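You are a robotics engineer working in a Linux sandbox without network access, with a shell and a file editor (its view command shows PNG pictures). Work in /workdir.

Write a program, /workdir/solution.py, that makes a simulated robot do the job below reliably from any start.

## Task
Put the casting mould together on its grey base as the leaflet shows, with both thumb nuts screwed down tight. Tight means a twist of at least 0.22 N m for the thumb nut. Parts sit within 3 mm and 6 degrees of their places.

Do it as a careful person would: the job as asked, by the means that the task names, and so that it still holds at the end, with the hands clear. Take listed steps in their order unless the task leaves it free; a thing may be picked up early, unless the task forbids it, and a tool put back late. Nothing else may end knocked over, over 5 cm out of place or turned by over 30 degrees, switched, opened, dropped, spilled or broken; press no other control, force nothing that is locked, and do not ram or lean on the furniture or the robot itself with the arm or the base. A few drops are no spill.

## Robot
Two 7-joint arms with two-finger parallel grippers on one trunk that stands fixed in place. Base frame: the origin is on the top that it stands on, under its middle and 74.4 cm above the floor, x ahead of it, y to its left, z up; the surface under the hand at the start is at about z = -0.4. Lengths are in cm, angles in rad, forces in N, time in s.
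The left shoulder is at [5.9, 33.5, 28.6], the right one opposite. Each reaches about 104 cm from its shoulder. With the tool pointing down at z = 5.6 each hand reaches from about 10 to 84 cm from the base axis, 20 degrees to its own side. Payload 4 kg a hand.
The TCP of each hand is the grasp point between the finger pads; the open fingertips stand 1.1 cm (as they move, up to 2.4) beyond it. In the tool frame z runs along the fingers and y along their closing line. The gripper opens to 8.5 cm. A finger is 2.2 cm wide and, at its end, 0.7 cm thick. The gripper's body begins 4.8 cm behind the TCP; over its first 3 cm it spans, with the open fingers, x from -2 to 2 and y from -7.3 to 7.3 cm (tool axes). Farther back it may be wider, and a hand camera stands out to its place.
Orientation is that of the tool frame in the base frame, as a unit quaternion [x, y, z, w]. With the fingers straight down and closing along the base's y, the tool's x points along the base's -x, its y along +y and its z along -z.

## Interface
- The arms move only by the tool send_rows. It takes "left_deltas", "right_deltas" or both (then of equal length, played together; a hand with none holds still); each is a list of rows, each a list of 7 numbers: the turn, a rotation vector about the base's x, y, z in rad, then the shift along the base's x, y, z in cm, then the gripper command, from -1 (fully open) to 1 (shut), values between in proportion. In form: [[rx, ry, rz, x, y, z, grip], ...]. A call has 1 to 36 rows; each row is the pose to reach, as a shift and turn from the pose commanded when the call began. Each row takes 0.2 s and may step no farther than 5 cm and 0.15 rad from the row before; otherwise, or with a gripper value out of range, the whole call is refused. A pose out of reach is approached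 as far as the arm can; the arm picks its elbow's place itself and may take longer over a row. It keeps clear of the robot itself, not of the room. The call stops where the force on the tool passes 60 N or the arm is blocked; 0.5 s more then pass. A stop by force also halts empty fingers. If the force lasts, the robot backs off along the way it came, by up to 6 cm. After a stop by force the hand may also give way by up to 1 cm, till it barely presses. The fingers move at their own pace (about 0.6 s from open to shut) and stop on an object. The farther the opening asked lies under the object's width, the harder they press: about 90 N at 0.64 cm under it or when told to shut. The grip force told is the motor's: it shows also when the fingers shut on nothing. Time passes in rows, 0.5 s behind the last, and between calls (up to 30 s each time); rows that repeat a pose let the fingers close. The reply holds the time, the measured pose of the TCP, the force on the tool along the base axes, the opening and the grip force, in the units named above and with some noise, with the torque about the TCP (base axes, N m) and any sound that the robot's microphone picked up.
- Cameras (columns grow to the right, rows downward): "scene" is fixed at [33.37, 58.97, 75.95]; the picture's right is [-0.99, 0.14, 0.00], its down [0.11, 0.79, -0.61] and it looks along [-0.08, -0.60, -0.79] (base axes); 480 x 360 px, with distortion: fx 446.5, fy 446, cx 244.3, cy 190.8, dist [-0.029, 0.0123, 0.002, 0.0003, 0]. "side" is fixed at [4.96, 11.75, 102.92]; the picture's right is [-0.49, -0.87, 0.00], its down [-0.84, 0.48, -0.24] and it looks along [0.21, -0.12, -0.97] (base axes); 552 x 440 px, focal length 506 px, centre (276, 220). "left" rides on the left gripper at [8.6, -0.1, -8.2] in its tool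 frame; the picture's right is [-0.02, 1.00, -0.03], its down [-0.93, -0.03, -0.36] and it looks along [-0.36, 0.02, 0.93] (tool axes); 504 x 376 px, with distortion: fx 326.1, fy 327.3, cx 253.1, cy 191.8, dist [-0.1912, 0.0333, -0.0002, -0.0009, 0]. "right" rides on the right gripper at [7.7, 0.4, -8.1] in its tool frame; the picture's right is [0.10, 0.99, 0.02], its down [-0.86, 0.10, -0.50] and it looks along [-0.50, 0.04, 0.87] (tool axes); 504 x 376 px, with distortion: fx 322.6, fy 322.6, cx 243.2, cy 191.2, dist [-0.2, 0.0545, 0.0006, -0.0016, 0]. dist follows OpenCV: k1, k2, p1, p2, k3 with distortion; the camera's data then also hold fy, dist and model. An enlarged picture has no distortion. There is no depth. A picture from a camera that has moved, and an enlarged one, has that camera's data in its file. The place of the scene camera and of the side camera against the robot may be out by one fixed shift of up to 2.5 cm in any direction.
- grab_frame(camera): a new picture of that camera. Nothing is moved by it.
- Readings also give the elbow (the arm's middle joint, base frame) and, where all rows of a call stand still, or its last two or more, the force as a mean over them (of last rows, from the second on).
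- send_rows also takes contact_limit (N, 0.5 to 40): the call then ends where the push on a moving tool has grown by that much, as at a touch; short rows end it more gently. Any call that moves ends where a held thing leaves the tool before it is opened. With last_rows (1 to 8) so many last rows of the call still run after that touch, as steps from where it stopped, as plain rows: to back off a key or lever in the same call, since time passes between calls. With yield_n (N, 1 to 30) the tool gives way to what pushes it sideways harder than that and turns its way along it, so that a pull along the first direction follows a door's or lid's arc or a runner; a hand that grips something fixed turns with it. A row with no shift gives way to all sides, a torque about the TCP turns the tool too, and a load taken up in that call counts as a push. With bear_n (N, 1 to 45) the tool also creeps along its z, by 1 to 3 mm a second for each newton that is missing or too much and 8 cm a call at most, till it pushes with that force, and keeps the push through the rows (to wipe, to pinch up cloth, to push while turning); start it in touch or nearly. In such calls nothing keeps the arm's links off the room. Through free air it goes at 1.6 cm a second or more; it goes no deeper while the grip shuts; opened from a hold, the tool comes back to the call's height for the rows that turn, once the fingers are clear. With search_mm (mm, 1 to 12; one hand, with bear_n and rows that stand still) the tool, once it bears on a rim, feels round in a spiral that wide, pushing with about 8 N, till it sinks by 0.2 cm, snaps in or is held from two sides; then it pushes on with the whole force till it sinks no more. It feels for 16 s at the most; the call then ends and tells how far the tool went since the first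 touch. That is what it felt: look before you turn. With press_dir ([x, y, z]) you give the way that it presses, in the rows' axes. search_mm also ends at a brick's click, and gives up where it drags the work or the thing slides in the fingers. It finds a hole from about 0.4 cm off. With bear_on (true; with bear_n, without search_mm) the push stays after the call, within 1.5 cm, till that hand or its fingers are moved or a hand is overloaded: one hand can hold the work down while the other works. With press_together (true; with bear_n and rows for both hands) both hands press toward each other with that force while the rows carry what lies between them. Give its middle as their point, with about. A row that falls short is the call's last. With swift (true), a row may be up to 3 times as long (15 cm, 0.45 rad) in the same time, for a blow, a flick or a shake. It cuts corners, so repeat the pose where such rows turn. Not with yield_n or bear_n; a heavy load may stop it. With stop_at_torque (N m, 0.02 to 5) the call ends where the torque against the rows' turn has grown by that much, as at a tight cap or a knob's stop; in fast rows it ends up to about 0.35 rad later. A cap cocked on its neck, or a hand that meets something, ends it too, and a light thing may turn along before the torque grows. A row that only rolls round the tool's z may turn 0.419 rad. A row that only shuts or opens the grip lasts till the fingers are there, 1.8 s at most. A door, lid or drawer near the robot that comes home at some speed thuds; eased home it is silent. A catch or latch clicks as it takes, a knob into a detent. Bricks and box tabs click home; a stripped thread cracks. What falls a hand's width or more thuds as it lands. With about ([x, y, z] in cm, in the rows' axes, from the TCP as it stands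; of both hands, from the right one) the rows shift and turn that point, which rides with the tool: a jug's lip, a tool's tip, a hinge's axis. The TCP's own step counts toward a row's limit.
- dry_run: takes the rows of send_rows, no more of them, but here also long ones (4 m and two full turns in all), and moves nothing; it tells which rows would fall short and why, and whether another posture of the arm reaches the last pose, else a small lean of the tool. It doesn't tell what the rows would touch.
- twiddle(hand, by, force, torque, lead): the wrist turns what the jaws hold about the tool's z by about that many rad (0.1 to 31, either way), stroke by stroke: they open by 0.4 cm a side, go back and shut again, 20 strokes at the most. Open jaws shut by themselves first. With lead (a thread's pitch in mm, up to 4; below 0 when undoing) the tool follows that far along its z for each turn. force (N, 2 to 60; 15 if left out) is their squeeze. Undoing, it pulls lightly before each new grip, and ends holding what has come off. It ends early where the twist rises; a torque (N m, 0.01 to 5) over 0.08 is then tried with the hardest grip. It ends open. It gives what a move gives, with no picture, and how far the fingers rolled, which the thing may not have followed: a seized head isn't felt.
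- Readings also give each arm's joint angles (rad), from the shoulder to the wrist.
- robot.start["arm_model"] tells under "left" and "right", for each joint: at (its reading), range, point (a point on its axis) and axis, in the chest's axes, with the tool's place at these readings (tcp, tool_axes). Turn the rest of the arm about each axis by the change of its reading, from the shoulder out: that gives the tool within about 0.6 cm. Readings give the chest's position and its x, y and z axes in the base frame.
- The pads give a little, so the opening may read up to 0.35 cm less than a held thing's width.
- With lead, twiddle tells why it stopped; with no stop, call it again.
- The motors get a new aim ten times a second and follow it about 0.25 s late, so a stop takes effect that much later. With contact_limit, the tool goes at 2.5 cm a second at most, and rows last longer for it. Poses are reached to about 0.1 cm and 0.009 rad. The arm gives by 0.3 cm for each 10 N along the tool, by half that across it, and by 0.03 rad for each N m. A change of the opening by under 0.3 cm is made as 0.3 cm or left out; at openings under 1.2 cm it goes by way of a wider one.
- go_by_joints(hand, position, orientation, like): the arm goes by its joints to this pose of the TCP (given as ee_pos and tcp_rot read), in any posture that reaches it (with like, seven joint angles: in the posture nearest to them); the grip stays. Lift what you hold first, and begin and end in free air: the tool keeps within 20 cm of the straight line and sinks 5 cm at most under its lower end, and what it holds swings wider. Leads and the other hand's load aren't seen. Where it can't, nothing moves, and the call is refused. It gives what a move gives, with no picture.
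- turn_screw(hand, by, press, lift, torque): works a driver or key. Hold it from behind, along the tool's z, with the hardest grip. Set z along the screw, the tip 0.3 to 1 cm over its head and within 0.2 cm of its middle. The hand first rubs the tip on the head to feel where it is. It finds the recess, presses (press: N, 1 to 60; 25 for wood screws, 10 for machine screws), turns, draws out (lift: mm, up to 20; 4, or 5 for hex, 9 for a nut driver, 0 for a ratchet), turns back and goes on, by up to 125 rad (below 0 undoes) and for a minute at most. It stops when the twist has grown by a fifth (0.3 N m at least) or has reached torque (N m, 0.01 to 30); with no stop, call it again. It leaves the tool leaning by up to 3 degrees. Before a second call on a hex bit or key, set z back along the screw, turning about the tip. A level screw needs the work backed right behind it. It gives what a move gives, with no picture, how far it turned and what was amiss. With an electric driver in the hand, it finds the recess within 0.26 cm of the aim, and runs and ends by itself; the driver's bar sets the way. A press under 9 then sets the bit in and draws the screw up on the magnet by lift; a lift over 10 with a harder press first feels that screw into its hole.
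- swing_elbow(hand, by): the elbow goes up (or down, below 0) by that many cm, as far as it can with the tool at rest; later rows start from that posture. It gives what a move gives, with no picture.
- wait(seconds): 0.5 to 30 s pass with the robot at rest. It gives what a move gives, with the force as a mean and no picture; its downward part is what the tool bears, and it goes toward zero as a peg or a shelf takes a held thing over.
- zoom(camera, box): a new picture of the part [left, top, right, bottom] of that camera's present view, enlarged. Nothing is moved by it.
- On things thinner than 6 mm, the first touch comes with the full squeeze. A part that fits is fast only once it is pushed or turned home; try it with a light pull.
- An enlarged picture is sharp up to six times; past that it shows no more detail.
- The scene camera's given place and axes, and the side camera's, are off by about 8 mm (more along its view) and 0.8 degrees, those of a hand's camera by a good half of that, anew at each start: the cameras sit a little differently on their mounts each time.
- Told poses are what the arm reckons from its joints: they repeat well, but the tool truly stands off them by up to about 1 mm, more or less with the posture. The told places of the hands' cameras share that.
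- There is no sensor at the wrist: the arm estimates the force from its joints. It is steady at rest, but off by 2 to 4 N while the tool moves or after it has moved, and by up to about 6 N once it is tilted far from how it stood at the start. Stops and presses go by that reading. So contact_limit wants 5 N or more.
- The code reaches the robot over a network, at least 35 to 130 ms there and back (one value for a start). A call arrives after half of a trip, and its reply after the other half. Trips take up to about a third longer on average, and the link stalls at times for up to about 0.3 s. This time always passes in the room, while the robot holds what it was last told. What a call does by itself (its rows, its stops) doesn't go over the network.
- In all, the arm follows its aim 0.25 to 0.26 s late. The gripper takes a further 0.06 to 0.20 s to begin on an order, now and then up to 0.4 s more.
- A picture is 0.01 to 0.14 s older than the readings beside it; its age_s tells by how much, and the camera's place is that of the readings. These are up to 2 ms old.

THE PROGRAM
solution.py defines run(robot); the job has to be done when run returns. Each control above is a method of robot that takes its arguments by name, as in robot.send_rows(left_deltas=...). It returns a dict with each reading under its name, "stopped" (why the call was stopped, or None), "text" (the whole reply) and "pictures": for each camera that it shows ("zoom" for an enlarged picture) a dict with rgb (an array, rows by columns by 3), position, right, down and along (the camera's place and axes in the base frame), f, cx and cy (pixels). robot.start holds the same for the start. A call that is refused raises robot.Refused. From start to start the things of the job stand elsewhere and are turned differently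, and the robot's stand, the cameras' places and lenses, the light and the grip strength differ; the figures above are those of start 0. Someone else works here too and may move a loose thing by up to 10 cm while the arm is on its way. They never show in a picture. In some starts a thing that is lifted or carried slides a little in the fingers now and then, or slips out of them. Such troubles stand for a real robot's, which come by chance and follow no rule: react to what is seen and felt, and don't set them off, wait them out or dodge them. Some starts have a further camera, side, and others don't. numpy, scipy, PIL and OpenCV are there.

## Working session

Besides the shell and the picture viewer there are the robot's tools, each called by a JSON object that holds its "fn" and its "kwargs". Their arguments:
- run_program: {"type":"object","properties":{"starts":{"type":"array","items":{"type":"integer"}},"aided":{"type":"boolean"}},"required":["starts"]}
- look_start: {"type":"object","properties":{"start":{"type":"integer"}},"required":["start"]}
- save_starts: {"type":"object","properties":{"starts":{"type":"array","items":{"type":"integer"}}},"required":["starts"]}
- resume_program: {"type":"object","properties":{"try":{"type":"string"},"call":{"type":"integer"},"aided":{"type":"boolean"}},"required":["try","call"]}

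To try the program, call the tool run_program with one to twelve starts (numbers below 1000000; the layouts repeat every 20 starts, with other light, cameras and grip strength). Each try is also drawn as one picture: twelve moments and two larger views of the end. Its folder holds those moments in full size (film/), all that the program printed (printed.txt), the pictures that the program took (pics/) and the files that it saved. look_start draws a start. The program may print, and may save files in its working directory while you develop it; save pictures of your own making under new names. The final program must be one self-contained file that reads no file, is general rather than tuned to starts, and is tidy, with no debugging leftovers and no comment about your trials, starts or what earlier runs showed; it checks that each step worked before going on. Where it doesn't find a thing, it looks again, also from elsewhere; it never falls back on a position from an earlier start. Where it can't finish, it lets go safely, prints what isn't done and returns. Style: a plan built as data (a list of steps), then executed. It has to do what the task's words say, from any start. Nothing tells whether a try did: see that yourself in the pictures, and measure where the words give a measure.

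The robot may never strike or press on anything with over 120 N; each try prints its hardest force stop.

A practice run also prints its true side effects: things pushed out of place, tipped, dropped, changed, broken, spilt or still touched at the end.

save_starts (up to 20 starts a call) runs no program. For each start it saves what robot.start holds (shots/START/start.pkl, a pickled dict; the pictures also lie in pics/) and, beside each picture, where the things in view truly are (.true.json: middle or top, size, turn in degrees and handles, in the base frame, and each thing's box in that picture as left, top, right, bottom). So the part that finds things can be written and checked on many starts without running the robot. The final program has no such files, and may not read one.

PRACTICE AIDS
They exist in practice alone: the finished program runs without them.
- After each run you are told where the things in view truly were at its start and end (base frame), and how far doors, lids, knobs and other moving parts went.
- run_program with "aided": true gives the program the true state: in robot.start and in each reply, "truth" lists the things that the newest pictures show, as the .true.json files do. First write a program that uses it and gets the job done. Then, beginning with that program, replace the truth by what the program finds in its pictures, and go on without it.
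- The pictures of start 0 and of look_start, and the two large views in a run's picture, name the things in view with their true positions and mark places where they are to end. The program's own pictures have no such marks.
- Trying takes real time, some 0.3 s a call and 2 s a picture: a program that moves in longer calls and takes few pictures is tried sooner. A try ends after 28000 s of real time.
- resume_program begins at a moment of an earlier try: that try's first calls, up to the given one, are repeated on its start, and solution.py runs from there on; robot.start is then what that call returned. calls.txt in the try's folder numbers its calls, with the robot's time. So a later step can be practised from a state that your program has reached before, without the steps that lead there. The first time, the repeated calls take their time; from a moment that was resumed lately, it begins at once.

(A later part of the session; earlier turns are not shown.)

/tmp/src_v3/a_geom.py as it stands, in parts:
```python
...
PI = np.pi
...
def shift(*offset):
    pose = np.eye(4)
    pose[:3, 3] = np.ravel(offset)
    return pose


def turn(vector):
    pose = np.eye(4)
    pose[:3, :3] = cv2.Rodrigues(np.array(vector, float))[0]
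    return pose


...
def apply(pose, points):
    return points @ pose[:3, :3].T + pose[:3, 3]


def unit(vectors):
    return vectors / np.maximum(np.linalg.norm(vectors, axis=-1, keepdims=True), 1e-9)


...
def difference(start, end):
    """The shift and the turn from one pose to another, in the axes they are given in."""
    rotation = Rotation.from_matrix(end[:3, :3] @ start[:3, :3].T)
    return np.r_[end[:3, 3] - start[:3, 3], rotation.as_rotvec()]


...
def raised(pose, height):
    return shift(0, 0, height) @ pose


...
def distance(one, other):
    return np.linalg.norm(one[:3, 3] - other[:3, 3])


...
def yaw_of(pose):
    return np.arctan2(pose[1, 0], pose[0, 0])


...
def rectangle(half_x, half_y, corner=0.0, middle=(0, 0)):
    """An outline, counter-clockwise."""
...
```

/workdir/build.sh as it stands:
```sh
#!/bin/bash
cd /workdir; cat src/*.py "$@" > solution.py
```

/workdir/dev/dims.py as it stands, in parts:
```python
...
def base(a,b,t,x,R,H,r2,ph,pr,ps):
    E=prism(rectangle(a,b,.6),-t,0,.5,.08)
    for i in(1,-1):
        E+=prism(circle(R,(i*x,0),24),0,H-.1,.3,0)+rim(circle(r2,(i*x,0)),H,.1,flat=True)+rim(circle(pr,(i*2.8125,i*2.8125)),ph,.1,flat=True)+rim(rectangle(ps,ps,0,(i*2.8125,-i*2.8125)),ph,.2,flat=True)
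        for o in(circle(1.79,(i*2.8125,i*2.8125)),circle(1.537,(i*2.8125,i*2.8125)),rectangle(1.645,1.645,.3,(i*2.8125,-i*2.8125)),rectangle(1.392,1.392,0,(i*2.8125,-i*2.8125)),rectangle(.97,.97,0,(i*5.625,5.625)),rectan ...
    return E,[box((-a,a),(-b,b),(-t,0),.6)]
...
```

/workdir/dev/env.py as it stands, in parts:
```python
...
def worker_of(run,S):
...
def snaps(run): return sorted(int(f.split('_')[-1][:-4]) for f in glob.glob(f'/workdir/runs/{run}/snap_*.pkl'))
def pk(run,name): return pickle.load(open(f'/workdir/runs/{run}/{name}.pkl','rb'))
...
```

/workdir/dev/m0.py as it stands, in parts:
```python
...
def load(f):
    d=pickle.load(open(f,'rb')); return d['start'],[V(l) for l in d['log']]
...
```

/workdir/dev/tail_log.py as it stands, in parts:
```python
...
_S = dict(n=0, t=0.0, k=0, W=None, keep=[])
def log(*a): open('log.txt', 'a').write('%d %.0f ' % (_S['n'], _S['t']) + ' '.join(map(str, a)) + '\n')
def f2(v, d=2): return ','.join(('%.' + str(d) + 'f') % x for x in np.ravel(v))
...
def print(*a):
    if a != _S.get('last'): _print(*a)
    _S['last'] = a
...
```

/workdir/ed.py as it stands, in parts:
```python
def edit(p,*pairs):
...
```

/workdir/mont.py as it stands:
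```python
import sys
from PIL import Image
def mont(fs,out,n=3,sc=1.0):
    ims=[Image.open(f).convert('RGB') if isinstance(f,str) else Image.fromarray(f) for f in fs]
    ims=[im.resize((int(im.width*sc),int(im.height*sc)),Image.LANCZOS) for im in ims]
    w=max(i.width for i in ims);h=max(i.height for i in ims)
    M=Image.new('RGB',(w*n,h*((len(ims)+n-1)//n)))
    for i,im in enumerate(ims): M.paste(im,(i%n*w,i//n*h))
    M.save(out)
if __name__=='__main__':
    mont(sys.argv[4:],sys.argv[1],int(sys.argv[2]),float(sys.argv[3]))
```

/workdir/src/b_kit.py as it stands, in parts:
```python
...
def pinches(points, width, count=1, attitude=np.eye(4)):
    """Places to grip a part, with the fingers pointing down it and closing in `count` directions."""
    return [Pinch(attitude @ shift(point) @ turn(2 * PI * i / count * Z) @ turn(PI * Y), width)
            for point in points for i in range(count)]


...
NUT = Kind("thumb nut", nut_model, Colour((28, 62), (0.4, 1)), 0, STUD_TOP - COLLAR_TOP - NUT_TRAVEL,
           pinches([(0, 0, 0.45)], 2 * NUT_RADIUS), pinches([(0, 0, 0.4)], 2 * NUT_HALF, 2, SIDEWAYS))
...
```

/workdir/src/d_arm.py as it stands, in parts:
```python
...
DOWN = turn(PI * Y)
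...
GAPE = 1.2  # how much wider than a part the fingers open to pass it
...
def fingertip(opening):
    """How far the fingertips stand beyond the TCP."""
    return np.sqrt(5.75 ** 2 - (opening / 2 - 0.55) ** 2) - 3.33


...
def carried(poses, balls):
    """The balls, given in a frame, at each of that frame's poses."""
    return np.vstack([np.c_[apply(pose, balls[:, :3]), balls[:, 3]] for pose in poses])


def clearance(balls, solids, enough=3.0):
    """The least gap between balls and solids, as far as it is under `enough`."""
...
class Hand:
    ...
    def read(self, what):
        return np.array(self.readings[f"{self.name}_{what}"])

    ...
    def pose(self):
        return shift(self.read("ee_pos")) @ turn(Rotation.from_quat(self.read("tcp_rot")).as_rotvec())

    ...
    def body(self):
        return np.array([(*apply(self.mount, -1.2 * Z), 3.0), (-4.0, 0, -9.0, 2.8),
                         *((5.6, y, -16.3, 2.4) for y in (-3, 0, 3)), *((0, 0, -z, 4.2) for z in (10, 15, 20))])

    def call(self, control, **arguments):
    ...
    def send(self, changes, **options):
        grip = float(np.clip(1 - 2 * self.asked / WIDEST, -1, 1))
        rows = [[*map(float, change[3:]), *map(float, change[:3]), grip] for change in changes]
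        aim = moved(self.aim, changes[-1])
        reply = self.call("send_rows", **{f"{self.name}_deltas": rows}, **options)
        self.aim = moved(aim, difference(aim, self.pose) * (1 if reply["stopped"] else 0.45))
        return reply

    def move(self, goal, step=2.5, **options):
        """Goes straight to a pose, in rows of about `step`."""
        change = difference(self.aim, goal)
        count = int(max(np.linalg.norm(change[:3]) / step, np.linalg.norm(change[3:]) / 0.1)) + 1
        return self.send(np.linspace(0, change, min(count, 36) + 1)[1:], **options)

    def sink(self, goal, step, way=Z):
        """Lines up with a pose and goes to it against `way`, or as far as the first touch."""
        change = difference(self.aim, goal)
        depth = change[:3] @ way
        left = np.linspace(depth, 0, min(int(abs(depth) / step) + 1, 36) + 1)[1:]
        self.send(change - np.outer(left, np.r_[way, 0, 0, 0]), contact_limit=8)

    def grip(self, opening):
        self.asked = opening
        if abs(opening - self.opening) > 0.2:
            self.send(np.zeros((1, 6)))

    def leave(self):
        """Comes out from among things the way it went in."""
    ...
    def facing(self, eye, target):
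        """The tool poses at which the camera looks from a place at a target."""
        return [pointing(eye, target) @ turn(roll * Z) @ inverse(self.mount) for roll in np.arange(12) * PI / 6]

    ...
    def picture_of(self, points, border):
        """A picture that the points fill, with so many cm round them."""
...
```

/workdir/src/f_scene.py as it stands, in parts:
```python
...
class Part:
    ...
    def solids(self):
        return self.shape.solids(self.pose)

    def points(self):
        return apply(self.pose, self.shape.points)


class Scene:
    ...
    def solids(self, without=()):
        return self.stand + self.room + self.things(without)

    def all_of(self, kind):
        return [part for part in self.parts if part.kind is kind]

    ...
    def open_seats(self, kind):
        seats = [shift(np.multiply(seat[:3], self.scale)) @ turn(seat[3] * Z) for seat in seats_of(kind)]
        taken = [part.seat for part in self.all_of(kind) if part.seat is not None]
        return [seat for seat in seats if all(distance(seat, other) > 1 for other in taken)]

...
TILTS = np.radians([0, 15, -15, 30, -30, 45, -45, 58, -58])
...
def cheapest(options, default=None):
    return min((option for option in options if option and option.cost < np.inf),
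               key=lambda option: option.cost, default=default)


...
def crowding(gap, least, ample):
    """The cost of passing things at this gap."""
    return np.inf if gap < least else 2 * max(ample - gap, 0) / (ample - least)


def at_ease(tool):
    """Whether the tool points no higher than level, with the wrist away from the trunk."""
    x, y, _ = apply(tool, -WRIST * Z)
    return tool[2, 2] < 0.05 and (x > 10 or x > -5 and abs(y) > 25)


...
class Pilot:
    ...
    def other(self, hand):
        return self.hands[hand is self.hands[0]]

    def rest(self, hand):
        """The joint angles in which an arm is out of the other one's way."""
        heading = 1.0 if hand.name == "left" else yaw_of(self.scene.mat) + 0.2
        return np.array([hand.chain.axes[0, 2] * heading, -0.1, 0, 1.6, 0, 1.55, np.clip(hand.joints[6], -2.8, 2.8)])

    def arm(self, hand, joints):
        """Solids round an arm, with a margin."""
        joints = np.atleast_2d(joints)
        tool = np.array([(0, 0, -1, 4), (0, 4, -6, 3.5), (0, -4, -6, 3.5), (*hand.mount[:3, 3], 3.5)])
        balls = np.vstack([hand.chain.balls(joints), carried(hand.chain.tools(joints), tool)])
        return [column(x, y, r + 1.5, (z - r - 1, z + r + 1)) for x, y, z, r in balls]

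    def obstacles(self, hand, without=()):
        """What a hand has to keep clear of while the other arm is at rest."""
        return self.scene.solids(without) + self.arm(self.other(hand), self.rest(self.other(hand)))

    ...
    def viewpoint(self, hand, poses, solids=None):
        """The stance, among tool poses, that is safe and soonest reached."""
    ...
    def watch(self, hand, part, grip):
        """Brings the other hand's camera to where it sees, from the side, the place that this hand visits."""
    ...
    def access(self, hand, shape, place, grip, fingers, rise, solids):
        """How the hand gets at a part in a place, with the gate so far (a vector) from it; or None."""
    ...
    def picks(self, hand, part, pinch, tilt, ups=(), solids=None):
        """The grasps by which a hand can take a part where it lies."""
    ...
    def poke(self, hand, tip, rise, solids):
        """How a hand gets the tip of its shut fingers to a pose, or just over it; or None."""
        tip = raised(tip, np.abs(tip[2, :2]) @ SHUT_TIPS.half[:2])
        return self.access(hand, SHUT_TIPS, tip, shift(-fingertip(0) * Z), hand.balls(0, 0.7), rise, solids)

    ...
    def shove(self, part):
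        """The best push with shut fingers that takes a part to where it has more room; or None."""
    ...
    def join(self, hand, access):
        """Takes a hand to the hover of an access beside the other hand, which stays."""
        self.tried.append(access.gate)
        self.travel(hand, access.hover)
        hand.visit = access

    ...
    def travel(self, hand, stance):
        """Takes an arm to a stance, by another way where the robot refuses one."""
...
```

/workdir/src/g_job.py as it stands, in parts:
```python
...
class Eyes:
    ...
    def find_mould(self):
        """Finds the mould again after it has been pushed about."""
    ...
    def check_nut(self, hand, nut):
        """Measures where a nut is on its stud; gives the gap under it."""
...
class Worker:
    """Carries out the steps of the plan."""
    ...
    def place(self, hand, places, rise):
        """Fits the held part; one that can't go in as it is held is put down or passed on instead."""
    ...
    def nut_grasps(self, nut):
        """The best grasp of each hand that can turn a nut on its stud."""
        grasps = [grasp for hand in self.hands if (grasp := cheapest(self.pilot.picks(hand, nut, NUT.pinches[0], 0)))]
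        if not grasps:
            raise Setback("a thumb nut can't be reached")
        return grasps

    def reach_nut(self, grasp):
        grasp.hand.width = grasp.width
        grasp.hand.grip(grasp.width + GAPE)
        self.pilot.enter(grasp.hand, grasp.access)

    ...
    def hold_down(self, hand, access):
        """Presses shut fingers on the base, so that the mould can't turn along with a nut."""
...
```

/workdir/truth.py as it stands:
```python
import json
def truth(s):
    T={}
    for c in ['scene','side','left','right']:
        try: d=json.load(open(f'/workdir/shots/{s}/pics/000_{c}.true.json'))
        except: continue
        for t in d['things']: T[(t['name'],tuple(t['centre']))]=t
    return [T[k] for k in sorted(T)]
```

View /workdir/v/nut.png

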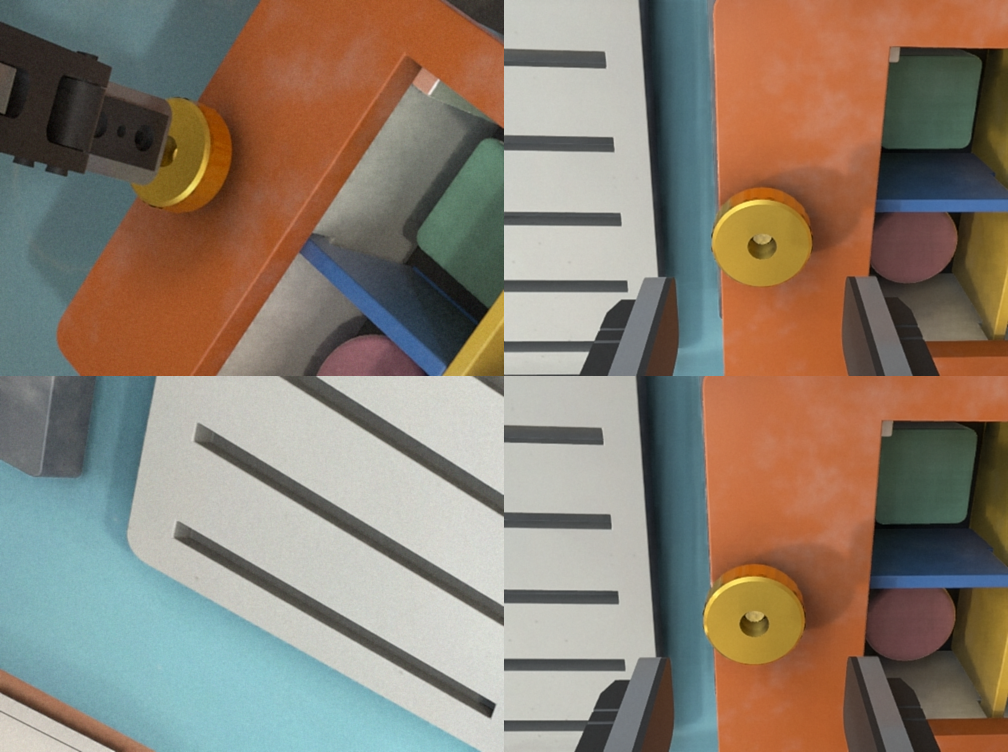

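```bash
cd /workdir; ls runs/020_start0/film; python3 mont.py v/f.png 2 1 $(ls runs/020_start0/film/*.png | sed -n '1p;$p')
```

```text
00_1235s.png
01_1313s.png
02_1313s.png
03_1383s.png
04_1383s.png
05_1460s.png
06_1460s.png
07_1539s.png
08_1539s.png
09_1631s.png
10_1631s.png
11_1696s.png
```

View /workdir/v/f.png

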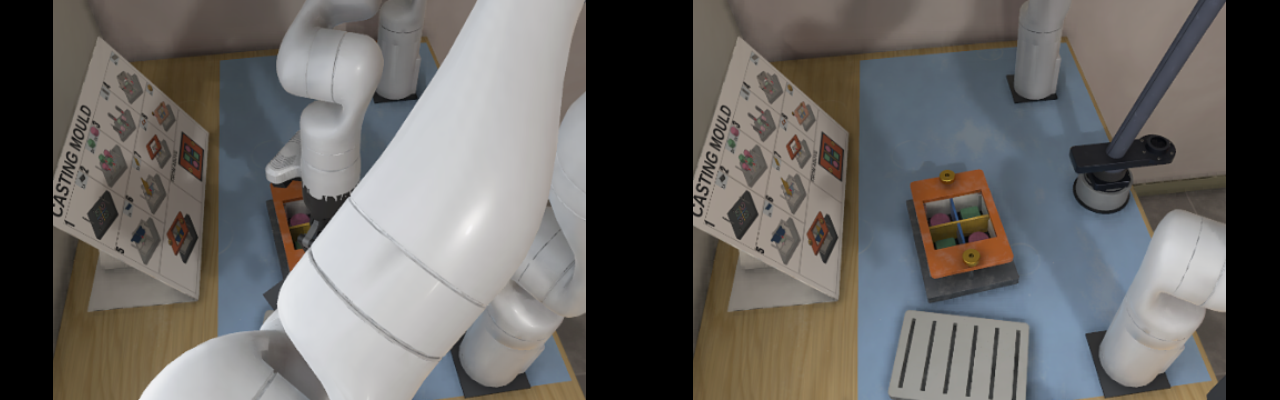

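```bash
cd /workdir; ls runs | tail -3; python3 - <<'EOF'
import pickle,glob
for f in sorted(glob.glob('runs/02[23]_start0/views_*.pkl'))[:8]:
    try: d=pickle.load(open(f,'rb'))
    except Exception as e: print(f,e); continue
    t=d.get('truth') or []
    print(f,len(t),[x['name'][-4:] for x in t][:30])
EOF
grep -m1 "'name'" runs/027_start12/log.txt | cut -c1-500
```

```text
027_start12
028_start12
029_start12
616 1505 [{'name': 'mould base', 'centre': [25.5, 11.7, 4.3], 'size': [23.4, 17.3, 9.3], 'yaw': -88.0, 'tilt': 0, 'foot_top_z': [-0.4, 8.9]}, {'name': 'round core', 'centre': [22.3, 14.7, 3.0], 'size': [4.1, 4.1, 2.2], 'yaw': -79.0, 'tilt': 0, 'foot_top_z': [1.9, 4.1]}]
```

```bash
cd /workdir; cat > dev/tail_x.py <<'EOF'

RESUME = ('024_start12', 604)
def _probe(w):
    nut = w.scene.all_of(NUT)[1]
    grasp = cheapest(w.nut_grasps(nut)); hand = grasp.hand; other = w.pilot.other(hand)
    w.reach_nut(grasp); w.pilot.watch(hand, nut, grasp.grip); w.eyes.check_nut(hand, nut)
    def names(tag, tr): log('X', tag, len(tr), ' '.join(t['name'][-4:] + (str(t['yaw']) if 'nut' in t['name'] else '') for t in tr))
    for h in (hand, other):
        h.picture_of(nut.points(), 0.2); names('tight ' + h.name, _S['truths'][-1])
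    for cam in ('left', 'right', 'scene', 'side'):
        try: r = hand.call('grab_frame', camera=cam); names('grab ' + cam, r['truth'])
        except Exception as e: log('X', cam, e)
    log('X', list(r.keys()))
    target = nut.pose[:3, 3]
    out = unit((target - w.scene.base.pose[:3, 3]) * (1, 1, 0))
    for far in (12, 22, 32):
        eye = (other.pose @ other.mount)[:3, 3]
        stance = w.pilot.viewpoint(other, other.facing(eye, target + far * out), w.scene.solids() + w.pilot.arm(hand, hand.joints))
        if stance:
            w.pilot.travel(other, stance)
            r = hand.call('grab_frame', camera=other.name); names('aside %d' % far, r['truth'])
def _run(robot): _probe(Worker(robot))
EOF
./build.sh dev/tail_log.py dev/tail_x.py
```

```text
(no output)
```

{"fn": "resume_program", "kwargs": {"try": "024_start12", "call": 604, "aided": true}}

```text
start 12: the program ran to its end; ended at 1501 s after 16 calls; force stops 0; side effects: none; picture: runs/030_start12/film.png
truly, at the start (base frame, cm): mould base middle [25.7, 11.7, 4.3], turned -88.0 degrees; round core middle [40.0, 19.4, 0.7], turned -126.0 degrees; corner post middle [35.2, -10.8, 2.8], turned -107.0 degrees; square core middle [7.1, -19.2, 0.7], turned -80.0 degrees; corner post middle [7.8, 4.7, 2.8], turned 118.0 degrees; square core middle [40.4, 37.0, 0.7], turned -70.0 degrees; corner post middle [42.5, -25.7, 2.8], turned 166.0 degrees; round core middle [38.2, -4.9, 0.7], turned 174.0 degrees; corner post middle [29.2, -33.9, 2.8], turned -15.0 degrees; mould wall middle [14.5, 33.8, 3.0], turned 91.0 degrees; mould wall middle [18.1, 33.8, 3.0], turned 91.0 degrees; mould wall middle [21.8, 33.9, 3.0], turned 91.0 degrees; mould wall middle [25.5,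 33.9, 3.0], turned 91.0 degrees; blue divider middle [29.1, 34.0, 3.0], turned 91.0 degrees; yellow divider middle [32.8, 34.0, 3.0], turned 91.0 degrees; pouring collar middle [20.4, -14.3, 0.1], turned -102.0 degrees
truly, at the end (base frame, cm): mould base middle [25.5, 11.7, 4.3], turned -88.0 degrees; round core middle [22.3, 14.7, 3.0], turned -79.0 degrees; corner post middle [31.9, 5.7, 3.8], turned -89.0 degrees; square core middle [28.6, 14.9, 3.0], turned -88.0 degrees; corner post middle [19.5, 5.4, 3.8], turned 92.0 degrees; square core middle [22.5, 8.6, 3.0], turned -179.0 degrees; corner post middle [31.5, 18.1, 3.8], turned -179.0 degrees; round core middle [28.7, 8.7, 3.0], turned 177.0 degrees; corner post middle [19.1, 17.8, 3.8], turned 92.0 degrees; mould wall middle [25.7, 5.5, 4.4], turned 2.0 degrees; mould wall middle [25.4, 18.0, 4.4], turned -178.0 degrees; mould wall middle [31.8, 11.9, 4.4], turned 92.0 degrees; mould wall middle [19.3, 11.6, 4.4], turned 92.0 degrees; blue divider middle [25.6, 11.8, 4.4], turned 92.0 degrees; yellow divider middle [25.6, 11.7, 4.4], turned 1.0 degrees; pouring collar middle [25.5, 11.7, 7.5], turned 91.0 degrees
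```

```bash
cd /workdir; grep " X " runs/030_start12/log.txt | cut -d' ' -f4- | cut -c1-420
```

```text
tight right 16 base core post core post core post core post wall wall wall wall ider ider llar
tight left 16 base core post core post core post core post wall wall wall wall ider ider llar
grab left 16 base core post core post core post core post wall wall wall wall ider ider llar
grab right 16 base core post core post core post core post wall wall wall wall ider ider llar
grab scene 16 base core post core post core post core post wall wall wall wall ider ider llar
grab side 16 base core post core post core post core post wall wall wall wall ider ider llar
['stopped', 'text', 'taken', 'truth', 'pictures']
aside 12 16 base core post core post core post core post wall wall wall wall ider ider llar
aside 22 16 base core post core post core post core post wall wall wall wall ider ider llar
aside 32 16 base core post core post core post core post wall wall wall wall ider ider llar
```

```bash
cd /workdir; cat > dev/tail_x.py <<'EOF'

RESUME = ('024_start12', 604)
def _probe(w):
    for k in (1, 0):
        nut = w.scene.all_of(NUT)[k]
        pairs = [(grasp, w.pilot.brace(grasp)) for grasp in w.nut_grasps(nut)]
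        grasp, brace = min(pairs, key=lambda pair: sum(each.cost if each else 50 for each in pair))
        hand = grasp.hand; other = w.pilot.other(hand)
        w.reach_nut(grasp); w.eyes.check_nut(hand, nut); y0 = w.scene.base.pose
        if brace: w.hold_down(other, brace)
        log('X brace', bool(brace), f2(other.read('contact_force'), 0))
        middle = (nut.pose @ grasp.grip)[:3, 3]
        hand.sink(shift(middle) @ turn(yaw_of(hand.pose @ DOWN) * Z) @ DOWN, 0.3)
        p0 = hand.pose
        for stroke in range(3):
            hand.grip(0); ws, ts, fs = [], [], []
            for i in range(16):
                r = hand.send(np.outer(np.arange(1, 3) * 0.05, [0, 0, 0, 0, 0, -1]))
                ws.append(hand.opening); ts.append(hand.read('ft_torque')[2]); fs.append(other.read('contact_force')[0])
                if 'sound' in r['text'] or 'crack' in r['text']: log('X', r['text'][-200:])
            hand.picture_of(nut.points(), 9)
            log('X', k, 'w', f2((np.array(ws) - 2.95) / 0.045, 0), 'T', f2(np.array(ts) * 10, 0), 'Fo', f2(fs, 0), 'dz %.2f' % (hand.pose[2, 3] - p0[2, 3]), [t['yaw'] for t in _S['truths'][-1] if t['name'] in ('mould base', 'thumb nut')])
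            hand.grip(grasp.width + GAPE); hand.move(p0)
        hand.leave(); other.leave()
        try: w.eyes.check_nut(hand, nut)
        except Setback: w.eyes.find_mould()
        log('X mould moved', f2(difference(y0, w.scene.base.pose)[[0, 1, 5]], 2))
def _run(robot): _probe(Worker(robot))
EOF
./build.sh dev/tail_log.py dev/tail_x.py
```

```text
(no output)
```

{"fn": "resume_program", "kwargs": {"try": "024_start12", "call": 604, "aided": true}}

```text
start 12: the program ran to its end; ended at 1692 s after 152 calls; force stops 0; side effects: none; picture: runs/031_start12/film.png
truly, at the start (base frame, cm): mould base middle [25.7, 11.7, 4.3], turned -88.0 degrees; round core middle [40.0, 19.4, 0.7], turned -126.0 degrees; corner post middle [35.2, -10.8, 2.8], turned -107.0 degrees; square core middle [7.1, -19.2, 0.7], turned -80.0 degrees; corner post middle [7.8, 4.7, 2.8], turned 118.0 degrees; square core middle [40.4, 37.0, 0.7], turned -70.0 degrees; corner post middle [42.5, -25.7, 2.8], turned 166.0 degrees; round core middle [38.2, -4.9, 0.7], turned 174.0 degrees; corner post middle [29.2, -33.9, 2.8], turned -15.0 degrees; mould wall middle [14.5, 33.8, 3.0], turned 91.0 degrees; mould wall middle [18.1, 33.8, 3.0], turned 91.0 degrees; mould wall middle [21.8, 33.9, 3.0], turned 91.0 degrees; mould wall middle [25.5, 33.9, 3.0], turned 91.0 degrees; blue divider middle [29.1, 34.0, 3.0], turned 91.0 degrees; yellow divider middle [32.8, 34.0, 3.0], turned 91.0 degrees; pouring collar middle [20.4, -14.3, 0.1], turned -102.0 degrees
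truly, at the end (base frame, cm): mould base middle [15.3, 21.0, 4.3], turned -171.0 degrees; round core middle [17.9, 24.6, 3.0], turned -161.0 degrees; corner post middle [10.1, 13.9, 3.8], turned -172.0 degrees; square core middle [18.9, 18.5, 3.0], turned -171.0 degrees; corner post middle [8.3, 26.3, 3.8], turned 9.0 degrees; square core middle [11.7, 23.7, 3.0], turned 98.0 degrees; corner post middle [22.4, 15.8, 3.8], turned 98.0 degrees; round core middle [12.7, 17.5, 3.0], turned 94.0 degrees; corner post middle [20.6, 28.1, 3.8], turned 9.0 degrees; mould wall middle [9.2, 20.1, 4.4], turned -82.0 degrees; mould wall middle [21.5, 22.0, 4.4], turned 99.0 degrees; mould wall middle [16.3, 14.8, 4.4], turned 9.0 degrees; mould wall middle [14.4, 27.2, 4.4], turned 9.0 degrees; blue divider middle [15.3, 21.0, 4.4], turned 9.0 degrees; yellow divider middle [15.3, 21.0, 4.4], turned -81.0 degrees; pouring collar middle [15.3, 21.1, 7.4], turned 8.0 degrees
```

```bash
cd /workdir; grep " X \|NUTGAP\|BRACE\|SETB" runs/031_start12/log.txt | cut -d' ' -f3- | cut -c1-320
```

```text
BRACE nut none cpu 0.8
BRACE nut left cost 4.05 tilt 51 at 32.8,22.5,3.0 cpu 1.0
NUTGAP 0.011 cpu 0.8
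X brace True -2,4,20
X 1 w 2,2,2,2,2,2,2,2,2,2,2,2,2,2,2,2 T -2,-1,0,-1,-2,2,-1,0,1,1,4,2,3,3,2,5 Fo -1,-2,-1,-1,-1,-0,-1,-0,-1,0,0,1,1,1,1,1 dz -0.01 [-89.0]
X 1 w 2,2,2,2,2,0,0,0,0,0,2,2,2,0,0,-2 T 6,8,5,4,8,5,10,11,11,15,16,14,8,9,12,7 Fo 1,2,2,1,1,2,2,2,2,3,4,4,4,4,5,4 dz 0.02 [-92.0]
X 1 w -2,-3,-3,-9,-10,-66,-66,-66,-66,-66,-66,-66,-66,-66,-66,-66 T 5,8,8,3,4,-1,-0,-0,-1,0,-1,-0,-0,-1,-0,-0 Fo 2,2,2,2,2,1,1,1,1,1,1,1,1,1,1,1 dz -0.03 [-95.0]
SETBACK the mould is not where it was
X mould moved -1.91,1.48,-0.15
BRACE nut none cpu 1.1
NUTGAP -0.013 cpu 0.7
X brace False 0,1,-2
X 0 w 0,0,0,1,1,1,1,1,1,1,1,1,1,1,1,1 T 4,0,3,3,2,4,2,0,0,0,-0,6,-2,11,7,10 Fo 0,0,0,0,0,0,1,1,0,0,1,0,1,0,1,0 dz -0.16 [-172.0]
X 0 w 2,2,2,2,1,0,0,1,1,2,2,2,1,0,1,2 T 13,12,13,13,12,11,15,14,15,15,12,10,8,14,17,15 Fo 0,0,0,1,0,0,0,1,0,0,0,0,0,0,0,0 dz 0.11 [-171.0]
X 0 w 2,2,1,0,1,2,2,2,0,1,2,2,2,1,0,1 T 13,12,10,13,19,16,15,12,10,17,15,14,11,9,12,18 Fo 0,0,0,0,0,0,0,0,0,0,0,0,0,0,0,0 dz -0.05 [-171.0]
SETBACK the mould is not where it was
X mould moved -8.45,7.82,-1.29
```

```bash
cd /workdir; cat dev/brace_test.py; grep -n "def twins" -A6 src/*.py; grep -n "def spun" -A4 src/*.py; for r in runs/018_start{0,3,4} runs/024_start*; do echo $r $(grep -o "w [0-9.]* g [0-9]*" $r/log.txt | awk '{print $4}' | sort -n | tail -20 | head -1) $(ls $r/snap_* | sed 's/.*snap_//; s/.pkl//' | sort -n | tail -4 | tr '\n' ' '); done; grep -v " fit \| X " runs/031_start12/log.txt | sed 's/\(right\|left\) joints allow.*\]//' | sed -n 3,16p | cut -c1-220
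```

```text
exec(open('/workdir/dev/env.py').read())
RUNS=['018_start%d'%s for s in (0,1,2,3,4,6)]+['021_start%d'%s for s in (5,7,8,9,10,11)]+['024_start%d'%s for s in (12,13,14,16,17,18)]
for run in RUNS[int(sys.argv[1])::2]:
    S=pk(run,'snap_%d'%snaps(run)[0]); w=worker_of(run,S); sc=w.scene
    for p in sc.parts: p.astray=False; p.seat=sc.open_seats(p.kind)[0]; p.pose=raised(sc.base.pose@p.seat,-.75*(p.kind is NUT))
    out=[]; t=time.time()
    for nut in sc.all_of(NUT):
        o='(%.0f,%.0f)'%tuple(nut.pose[:2,3])
        for g in w.nut_grasps(nut):
            b=w.pilot.brace(g); o+=' %s%.1f+'%(g.hand.name[0],g.cost)+('%.1f@%.0f,%.0f w%.0f,%.0f,%.0f'%(b.cost,*b.place[:2,3],*apply(b.place,-32*Z)) if b else '--')
        out.append(o)
    print(run[4:],' | '.join(out),'%.1fs'%(time.time()-t))
src/e_find.py:89:def twins(kind):
src/e_find.py-90-    """The turns that leave a part looking the same."""
src/e_find.py-91-    spins = [turn(2 * PI * i / (kind.turns or 16) * Z) for i in range(kind.turns or 16)]
src/e_find.py-92-    return spins + [FLIP @ spin for spin in spins if kind.reversible]
src/e_find.py-93-
src/e_find.py-94-
src/e_find.py-95-def alike(kind, one, other, shift_by, turn_by):
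src/e_find.py:83:def spun(pose, turns, step):
src/e_find.py-84-    """The pose at all yaws that look different."""
src/e_find.py-85-    count = int(np.ceil(2 * PI / turns / step)) if turns else 1
src/e_find.py-86-    return [turn(2 * PI / max(turns, 1) * i / count * Z) @ pose for i in range(count)]
src/e_find.py-87-
runs/018_start0 90 493 519 538 556
runs/018_start3 71 475 491 529 549
runs/018_start4 37 556 590 601 624
runs/024_start12 61 733 734 735 736
runs/024_start13 46 496 519 542 562
runs/024_start14 0 150 161 171 181
runs/024_start16 66 691 739 762 785
runs/024_start17 51 485 515 536 555
runs/024_start18 42 628 665 687 710
604 0 BRACE nut none cpu 0.8
604 0 BRACE nut left cost 4.05 tilt 51 at 32.8,22.5,3.0 cpu 1.0
605 1493   R go_by   -> 25.92,2.11,14.96 F 1,-0,-0 w 4.15 g 0 q 1.02,0.42,-0.03,1.89,0.01,0.83,-0.62 dq 0.03  
607 1493 NUTGAP 0.011 cpu 0.8
608 1496   L send_ 1x 0.00,0.00,0.00  -> 20.62,25.04,33.30 F -1,-3,1 w 0.00 g 44   
609 1499   L go_by   -> 32.45,30.91,13.16 F -1,-2,1 w 0.00 g 44 q -0.69,0.63,0.04,2.23,-0.77,1.11,-1.80 dq 0.04  
610 1500   L send_ 5x 0.11,-2.68,-5.59  -> 32.54,28.16,7.57 F -2,0,1 w 0.00 g 44   
611 1504   L send_ 17x 0.16,-3.87,-3.12 {'contact_limit': 8} -> 32.69,24.37,4.41 F -1,-2,1 w 0.00 g 44  T 0.19,0.10,0.26 
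611 1504 SINK -2,5,-4  F -1,-2,1
612 1507   L send_ 11x -0.01,0.03,-1.22 {'contact_limit': 8} -> 32.69,24.41,3.77 F -1,0,1 w 0.00 g 44  T 0.00,-0.21,0.24  | stopped in row 10 (left hand): the force on the tool changed by as much as was asked; the comman
612 1507 SINK 0,4,56 stop F -1,0,1
613 1509   L send_ 8x 0.00,0.00,0.00 {'bear_n': 20, 'press_dir': [0, 0, -1], 'bear_on': True} -> 32.69,24.49,3.71 F -2,4,20 w 0.00 g 44  T -0.07,-0.08,0.18 
614 1512   R send_ 14x -0.07,0.01,-4.09 {'contact_limit': 8} -> 25.82,2.09,10.79 F -0,-0,-0 w 4.15 g 0  T 0.14,0.08,-0.01 
614 1512 SINK -3,-3,-8  F -0,-0,-0
```

```bash
cd /workdir; cat dev/mock.py | cut -c1-260; cat ed.py
```

```text
"""Smoke test: runs the built solution.py on a kinematic stand-in with stubbed vision."""
import os,sys,pickle,time,shutil
os.environ['OMP_NUM_THREADS']=os.environ['OPENBLAS_NUM_THREADS']='1'
sys.path.insert(0,'/workdir'); from truth import truth
import numpy as np
from scipy.spatial.transform import Rotation as Ro
def main(s):
    d=f'/tmp/mock{s}'; shutil.rmtree(d,ignore_errors=True); os.makedirs(d); os.chdir(d)
    G={'__name__':'sol'}; sys.modules['sol']=type(sys)('sol'); exec(compile(open('/workdir/solution.py').read(),'solution.py','exec'),G); g=type('g',(),G)
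    class Robot:
        class Refused(Exception): pass
        def __init__(o):
            o.start=pickle.load(open(f'/workdir/shots/{s}/start.pkl','rb')); o.r={k:v for k,v in o.start.items() if k.startswith(('left','right'))}; o.t=0
            o.H={h:G['Hand'](o,h,o.r) for h in G['HANDS']}
        def put(o,h,P,like):
            q,c=o.H[h].chain.postures(P); i=np.abs(q-like).max(1).argmin()
            o.r.update({h+'_ee_pos':P[:3,3].copy(),h+'_tcp_rot':Ro.from_matrix(P[:3,:3]).as_quat(),h+'_joint angles':like if np.abs(q[i]-like).max()<.03 else q[i]})
        def rep(o,stopped=None,text=''): return dict(o.r,stopped=stopped,text=text,t=o.t)
        def go_by_joints(o,hand,position,orientation,like):
            o.t+=max(2,np.abs(o.H[hand].joints-like).max()/.6); o.put(hand,G['shift'](position)@G['turn'](Ro.from_quat(orientation).as_rotvec()),np.array(like)); return o.rep()
        def send_rows(o,left_deltas=None,right_deltas=None,**k):
            h='left' if left_deltas else 'right'; R=np.array(left_deltas or right_deltas); D=np.diff(np.r_[np.zeros((1,7)),R],axis=0); o.t+=.6+.2*len(R)
            assert len(R)<=36 and np.linalg.norm(D[:,3:6],axis=1).max()<=5 and np.linalg.norm(D[:,:3],axis=1).max()<=.42,R
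            P=G['moved'](o.H[h].pose,np.r_[R[-1,3:6],R[-1,:3]]); w=(1-R[-1,6])/2*8.5; old=o.r[h+'_width']; stop=None
            hand=[x for x in W[0].hands if x.name==h][0]
            if 'contact_limit' in k and hand.load and R[-1,5]<0: P[2,3]+=.3; stop='touch'
            if not hand.load or w>old: o.r[h+'_width']=max(w,WID[0]) if w<old and old<8 else w
            o.put(h,P,o.H[h].joints); return o.rep(stop)
        def zoom(o,camera,box):
            C=o.H[camera].pose@o.H[camera].told_mount
            return dict(pictures=dict(zoom=dict(rgb=np.zeros((376,504,3),np.uint8),position=C[:3,3],right=C[:3,0],down=C[:3,1],along=C[:3,2],f=330,cx=252,cy=188)),text='',stopped=None)
        def twiddle(o,hand,by,torque,**k):
            o.r[hand+'_width']=4.1; o.t+=by*4
            for n in W[0].scene.all_of(G['NUT']):
                if n.seat is not None and G['distance'](n.pose,o.H[hand].pose)<4: n.pose=G['raised'](n.pose,-min(by*.019,W[0].scene.gap_under(n)))
            return dict(o.rep('the twist at the wrist rose to the torque asked for' if torque>.1 else None),**{'fingers rolled':by})
        def wait(o,**k): return o.rep()
    W=[];WID=[0]
    def survey(e):
        sc=e.scene; T=truth(s); b=[t for t in T if t['name']=='mould base'][0]; sh,tu,Z=G['shift'],G['turn'],G['Z']
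        k=sc.scale=b['size'][0]/18.52; sc.table=b['foot_top_z'][0]
        sc.base=G['Part'](None,G['Shape'](*G['base_model'](),k),sh(*b['centre'][:2],sc.table+1.8*k)@tu(np.radians(b['yaw'])*Z))
        sc.shapes={K:G['Shape'](*K.model(),k) for K in G['KINDS']}
        f=f'/workdir/dev/layouts/{s%20}.pkl'; L=pickle.load(open(f,'rb')) if os.path.exists(f) else None
        T=T+[dict(name='thumb nut',centre=c,yaw=0) for c in (L['nuts'] if L else [(10,10),(30,-38)])]
        for K in G['KINDS']:
            for t in T:
                if t['name']==K.name:
                    P=sh(*t['centre'][:2],sc.table+sc.shapes[K].half[2]+K.plate*G['RACK_FLOOR']*k)@tu(np.radians(t['yaw'])*Z); sc.parts.append(G['Part'](K,sc.shapes[K],P))
        PL=[p.pose for p in sc.parts if p.kind.plate]; sc.rack=G['Part'](None,G['Shape'](*G['rack_model'](),k),sh(*np.mean(PL,0)[:2,3],sc.table)@tu(G['yaw_of'](PL[0])*Z))
        if L: sc.furnish(*L['mat'])
        else: sc.furnish(sh(max(p.pose[0,3] for p in sc.parts if p.pose[1,3]>-5)+3,0,sc.table),(min(-41,min(p.pose[1,3] for p in sc.parts)-3),max(p.pose[1,3] for p in sc.parts if p.kind.plate)+6),(3,15))
        if os.environ.get('TWEAK'): exec(os.environ['TWEAK'],G,dict(sc=sc))
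    G['Eyes'].survey=survey
    wi=G['Worker'].__init__
    def wi2(o,*a): wi(o,*a); W.append(o)
    G['Worker'].__init__=wi2
    pk=G['Worker'].take
    def pk2(o,gr,*a): WID[0]=gr.width; return pk(o,gr,*a)
    G['Worker'].take=pk2
    hd=G['Worker'].hold_down
    def hd2(o,*a): WID[0]=0; return hd(o,*a)
    G['Worker'].hold_down=hd2
    if os.environ.get('NUTS'):
        def survey2(e):
            survey(e); sc=e.scene
            for p in sc.parts: p.seat=sc.open_seats(p.kind)[0]; p.pose=sc.base.pose@p.seat
        G['Eyes'].survey=survey2
    G['roughly']=lambda shape,pose,*a,**k:pose
    G['closely']=lambda shape,pose,*a,**k:G['Fit'](pose,.9,.9)
    G['_overlay']=lambda *a:None; G['Eyes'].way_up=lambda *a:0
    t=time.time(); r=Robot(); G['run'](r)
    L=open('log.txt').read().split('\n') if os.path.exists('log.txt') else []
    print(s,'robot %.0fs cpu %.0fs'%(r.t,time.time()-t),'seated',len(W[0].scene.built())-1,' '.join((lambda w:w[2][0]+'NONE' if 'none' in w else w[2][0].strip('G')+w[w.index('cost')-1][0]+w[w.index('tilt')+1].replace('-0','0')+':'+w[w.index('cost')+1][:3])(l.s
for s in sys.argv[1:]: main(int(s))
def edit(p,*pairs):
    import glob
    p=glob.glob('/workdir/src/'+p+'*')[0] if len(p)==1 else '/workdir/'+p
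    s=open(p).read()
    for a,b in pairs:
        if isinstance(a,tuple):
            assert s.count(a[0])==1,(p,a,s.count(a[0]))
            i=s.index(a[0]); j=s.index(a[1],i+1) if a[1] else len(s); s=s[:i]+b+s[j:]
        else:
            assert s.count(a)==1,(p,a,s.count(a)); s=s.replace(a,b)
    open(p,'w').write(s)
```

```bash
cd /workdir; cp -r src /tmp/src_v4; cat > /tmp/e1.py <<'EOF'
from ed import edit
edit('f',
(('    def brace(self, grasp):','    def shove(self, part):'), '''    def braces(self, hand, nut):
        """The accesses by which a hand can press on the base's corners, with balls that cover its arm in each."""
        scene, solids = self.scene, self.scene.solids()
        for corner, heading, tilt, roll in itertools.product(rectangle(8.3, 5.9) * scene.scale, (-0.8, 0, 0.8),
                                                             (0.6, 0.9, 1.08), np.arange(4) * PI / 2):
            outward = turn((np.arctan2(*np.sign(corner[::-1])) + heading) * Z)
            tip = scene.base.pose @ shift(*corner, 0.4) @ outward @ turn(tilt * Y) @ turn(roll * Z) @ DOWN
            if (access := self.poke(hand, tip, -5 * tip[:3, 2], solids)) and at_ease(access.hover.pose):
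                tools, joints = (access.hover.pose, access.gate, tip @ shift(-fingertip(0) * Z)), access.hover.joints
                cost = access.cost + 30 / distance(tip, nut.pose) + abs(joints[0] - self.rest(hand)[0])
                yield access._replace(cost=cost), np.vstack([hand.chain.balls(joints), carried(tools, hand.balls(0, 2))])

    def team(self, nut):
        """The best grasp for strokes at a nut, if possible with the other hand steadying the base; or None."""
        teams = []
        for hand in self.hands:
            solids, braces = self.obstacles(hand, [nut]), list(self.braces(self.other(hand), nut))
            for grasp in self.picks(hand, nut, NUT.pinches[0], 0):
                hover = grasp.access.hover
                ends = [grasp.access.place @ grasp.grip @ turn(roll * Z) for roll in (0, STROKE)]
                stances = [self.stance(hand, end, hover.pose, solids) for end in ends]
                cost = grasp.cost + sum(s.cost for s in stances)
                cost += crowding(clearance(carried(ends, hand.body()), solids), 0.5, 3)
                if cost < np.inf and all(np.abs(s.joints - hover.joints).max() < 1 for s in stances):
                    arm = self.arm(hand, [s.joints for s in (hover, *stances)])
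                    teams.append(Team(cost + 50, grasp, None))
                    teams += [Team(cost + brace.cost + 2 * crowding(clearance(balls, arm, 8), 1, 8), grasp, brace)
                              for brace, balls in braces]
        return cheapest(teams)

'''),
('''SHOVE_LENGTH = 5.2
''','''Team = namedtuple("Team", "cost grasp brace")
SHOVE_LENGTH = 5.2
STROKE = 0.8  # how far a hand rolls with one grip on a nut that it tightens
'''),
('''    def picks(self, hand, part, pinch, tilt, ups=(), solids=None):''','''    def picks(self, hand, part, pinch, tilt, ups=()):'''),
('''solids or self.obstacles(hand, [part]), hand.balls(width + GAPE, 0.7)
        for place in''','''self.obstacles(hand, [part]), hand.balls(width + GAPE, 0.7)
        for place in'''))
EOF
PYTHONPATH=. python3 /tmp/e1.py; grep -n "picks(" src/*.py | cut -c1-170; cat dev/env.py | head -12 | cut -c1-200
cat > dev/brace_test.py <<'EOF'
exec(open('/workdir/dev/env.py').read())
RUNS=['018_start%d'%s for s in (0,1,2,3,4,6)]+['021_start%d'%s for s in (5,7,8,9,10,11)]+['024_start%d'%s for s in (12,13,14,16,17,18)]
for run in RUNS[int(sys.argv[1])::2]:
    S=pk(run,'snap_%d'%snaps(run)[0]); w=worker_of(run,S); sc=w.scene
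    for p in sc.parts: p.astray=False; p.seat=sc.open_seats(p.kind)[0]; p.pose=raised(sc.base.pose@p.seat,-.75*(p.kind is NUT))
    out=[]; t=time.time()
    for nut in sc.all_of(NUT):
        o='(%.0f,%.0f)'%tuple(nut.pose[:2,3])
        T=w.pilot.team(nut)
        if T:
            g,b=T.grasp,T.brace; o+=' %s%.1f '%(g.hand.name[0],T.cost)+('%.1f@%.0f,%.0f w%.0f,%.0f,%.0f lever %.0f'%(b.cost,*b.place[:2,3],*apply(b.place,-32*Z),np.linalg.norm((b.place-nut.pose)[:2,3])) if b else '--')
        out.append(o)
    print(run[4:],' | '.join(out),'%.1fs'%(time.time()-t))
EOF
./build.sh; (python3 dev/brace_test.py 0 & python3 dev/brace_test.py 1; wait) | sort -V
```

```text
src/f_scene.py:310:    def picks(self, hand, part, pinch, tilt, ups=()):
src/f_scene.py:339:            for grasp in self.picks(hand, part, pinch, tilt, [Z]):
src/f_scene.py:353:        grasps = sorted((grasp for choice in choices for grasp in self.picks(*choice)), key=lambda g: g.cost)
src/f_scene.py:378:            for grasp in self.picks(hand, nut, NUT.pinches[0], 0):
src/g_job.py:584:        grasps = [grasp for hand in self.hands if (grasp := cheapest(self.pilot.picks(hand, nut, NUT.pinches[0], 0)))]
import os
os.environ['OMP_NUM_THREADS']=os.environ['OPENBLAS_NUM_THREADS']='1'
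import sys,glob,pickle,time; sys.path.insert(0,'/workdir')
for _f in sorted(glob.glob('/workdir/src/*.py')): exec(compile(open(_f).read(),_f,'exec'))
from truth import truth
from mont import mont
np.set_printoptions(suppress=True,linewidth=160,precision=3)
def overlay(shape,pose,p,others=(),im=None):
    t=Trace(shape,pose,p,others,pose)
    if im is None: im=cv2.resize(p.rgb.clip(0,255).astype(np.uint8),None,fx=2,fy=2,interpolation=cv2.INTER_CUBIC)
    for u,w in zip(t.pixels,t.weights): cv2.circle(im,tuple(((u*2+.5)*16).astype(int)),24,(255,0,0) if w==1 else (255,255,0),-1,cv2.LINE_AA,4)
    return im
start0 (28,17) l7.0 4.4@37,-1 w51,-12,29 lever 20 | (30,-1) r6.5 5.2@35,18 w46,32,29 lever 20 5.3s
start1 (25,28) r12.5 6.6@32,30 w42,45,29 lever 7 | (28,9) r5.7 4.8@32,30 w42,45,29 lever 21 6.1s
start2 (28,17) l7.0 4.4@38,-1 w52,-12,29 lever 20 | (30,-1) r6.0 5.0@35,19 w53,21,29 lever 20 4.6s
start3 (25,31) r12.9 7.6@17,31 w15,59,18 lever 8 | (27,11) r5.4 4.7@33,32 w44,46,29 lever 22 6.1s
start4 (26,17) l6.5 4.0@36,-3 w53,-1,29 lever 22 | (28,-3) r5.5 5.0@34,19 w45,33,29 lever 22 5.3s
start5 (23,25) r12.4 7.6@31,25 w49,42,23 lever 8 | (22,5) r5.3 4.8@31,25 w44,38,30 lever 23 5.2s
start6 (27,25) l9.0 4.4@36,6 w50,-5,30 lever 20 | (29,6) r5.9 4.9@34,26 w45,40,30 lever 20 5.7s
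start7 (30,16) l5.4 4.2@40,-4 w53,-16,29 lever 22 | (32,-4) r5.7 5.0@38,17 w54,36,23 lever 22 5.0s
start8 (29,16) l5.3 4.1@36,-6 w49,-19,29 lever 23 | (29,-4) r5.4 5.0@37,17 w37,42,23 lever 23 5.0s
start9 (21,21) r13.1 7.6@28,23 w43,43,23 lever 7 | (24,4) r6.1 4.9@28,23 w46,26,30 lever 20 4.8s
start10 (24,20) r12.9 7.5@24,27 w40,47,23 lever 7 | (6,18) r8.9 5.2@24,27 w35,42,30 lever 20 6.3s
start11 (30,20) l7.1 4.5@37,2 w50,-11,29 lever 20 | (30,2) r6.2 5.0@37,21 w36,46,22 lever 20 5.4s
start12 (25,21) l8.2 4.5@33,1 w47,-11,29 lever 21 | (26,2) r5.8 5.0@33,22 w45,36,29 lever 21 4.9s
start13 (24,23) r50.8 -- | (25,4) r6.3 5.5@32,25 w44,38,29 lever 21 5.5s
start14 (24,21) r11.8 7.0@31,24 w45,45,23 lever 8 | (28,2) r5.7 4.9@31,24 w41,39,29 lever 21 4.7s
start16 (28,27) l7.7 4.1@35,7 w53,7,29 lever 21 | (28,8) r5.7 4.9@36,28 w49,40,29 lever 21 6.0s
start17 (16,11) r6.1 5.0@36,16 w37,34,30 lever 20 | (34,9) l10.4 6.2@34,2 w50,-17,23 lever 7 6.1s
start18 (26,17) l6.5 3.9@34,-3 w52,-3,29 lever 22 | (26,-3) r6.0 5.2@34,18 w47,30,29 lever 22 5.4s
```

```bash
cd /workdir; cat > /tmp/e2.py <<'EOF'
from ed import edit
edit('f',
('''            for grasp in self.picks(hand, nut, NUT.pinches[0], 0):
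                hover = grasp.access.hover
                ends = [grasp.access.place @ grasp.grip @ turn(roll * Z) for roll in (0, STROKE)]
''','''            for grasp in (grasp for tilt in TILTS[:3] for grasp in self.picks(hand, nut, NUT.pinches[0], tilt)):
                hover = grasp.access.hover
                ends = [grasp.access.place @ turn(-roll * Z) @ grasp.grip for roll in (0, STROKE)]
'''))
EOF
PYTHONPATH=. python3 /tmp/e2.py; sed -i "s/o+=' %s%.1f '%(g.hand.name\[0\],T.cost)/o+=' %s%.1f t%.0f '%(g.hand.name[0],T.cost,np.degrees(np.arccos(min(1,-g.grip[2,2]))))/" dev/brace_test.py
./build.sh; (python3 dev/brace_test.py 0 & python3 dev/brace_test.py 1; wait) | sort -V
```

```text
start0 (28,17) l6.6 t15 4.4@37,-1 w51,-12,29 lever 20 | (30,-1) r6.5 t0 5.2@35,18 w46,32,29 lever 20 7.8s
start1 (25,28) l7.5 t15 4.3@35,10 w56,-5,23 lever 21 | (28,9) r5.7 t0 4.8@32,30 w42,45,29 lever 21 8.9s
start2 (28,17) l6.5 t15 4.7@38,-1 w40,-26,22 lever 20 | (30,-1) r6.0 t0 5.0@35,19 w53,21,29 lever 20 6.5s
start3 (25,31) l7.3 t15 4.3@35,11 w54,-5,23 lever 22 | (27,11) r5.4 t0 4.7@33,32 w44,46,29 lever 22 8.5s
start4 (26,17) l5.6 t15 4.2@36,-3 w49,-15,29 lever 22 | (28,-3) r5.5 t0 5.0@34,19 w45,33,29 lever 22 7.7s
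start5 (23,25) l7.4 t15 4.5@30,3 w42,-10,30 lever 23 | (22,5) r5.3 t0 4.8@31,25 w44,38,30 lever 23 7.6s
start6 (27,25) l6.9 t15 4.7@36,6 w39,-19,23 lever 20 | (29,6) r5.9 t0 4.9@34,26 w45,40,30 lever 20 8.5s
start7 (30,16) l5.4 t0 4.2@40,-4 w53,-16,29 lever 22 | (32,-4) r5.7 t0 5.0@38,17 w54,36,23 lever 22 8.4s
start8 (29,16) l5.3 t0 4.1@36,-6 w49,-19,29 lever 23 | (29,-4) r5.4 t0 5.0@37,17 w37,42,23 lever 23 8.6s
start9 (21,21) l8.6 t15 5.1@31,4 w34,-21,23 lever 20 | (24,4) r6.1 t0 4.9@28,23 w46,26,30 lever 20 7.5s
start10 (24,20) r12.9 t0 7.5@24,27 w40,47,23 lever 7 | (6,18) r7.2 t15 5.2@24,27 w35,42,30 lever 20 8.8s
start11 (30,20) l6.7 t15 4.5@37,2 w50,-11,29 lever 20 | (30,2) r6.2 t0 5.0@37,21 w36,46,22 lever 20 7.6s
start12 (25,21) l7.0 t15 4.5@33,1 w47,-11,29 lever 21 | (26,2) r5.8 t0 5.0@33,22 w45,36,29 lever 21 6.1s
start13 (24,23) l7.0 t15 4.4@33,4 w52,-13,23 lever 21 | (25,4) r6.3 t0 5.5@32,25 w44,38,29 lever 21 7.6s
start14 (24,21) l6.9 t15 4.6@35,3 w40,-21,23 lever 21 | (28,2) r5.7 t0 4.9@31,24 w41,39,29 lever 21 5.9s
start16 (28,27) l6.0 t15 4.4@35,7 w52,-11,23 lever 21 | (28,8) r5.7 t0 4.9@36,28 w49,40,29 lever 21 8.8s
start17 (16,11) r6.1 t0 5.0@36,16 w37,34,30 lever 20 | (34,9) l10.4 t0 6.2@34,2 w50,-17,23 lever 7 8.7s
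start18 (26,17) l5.8 t15 4.3@34,-3 w47,-16,29 lever 22 | (26,-3) r6.0 t0 5.2@34,18 w47,30,29 lever 22 8.0s
```

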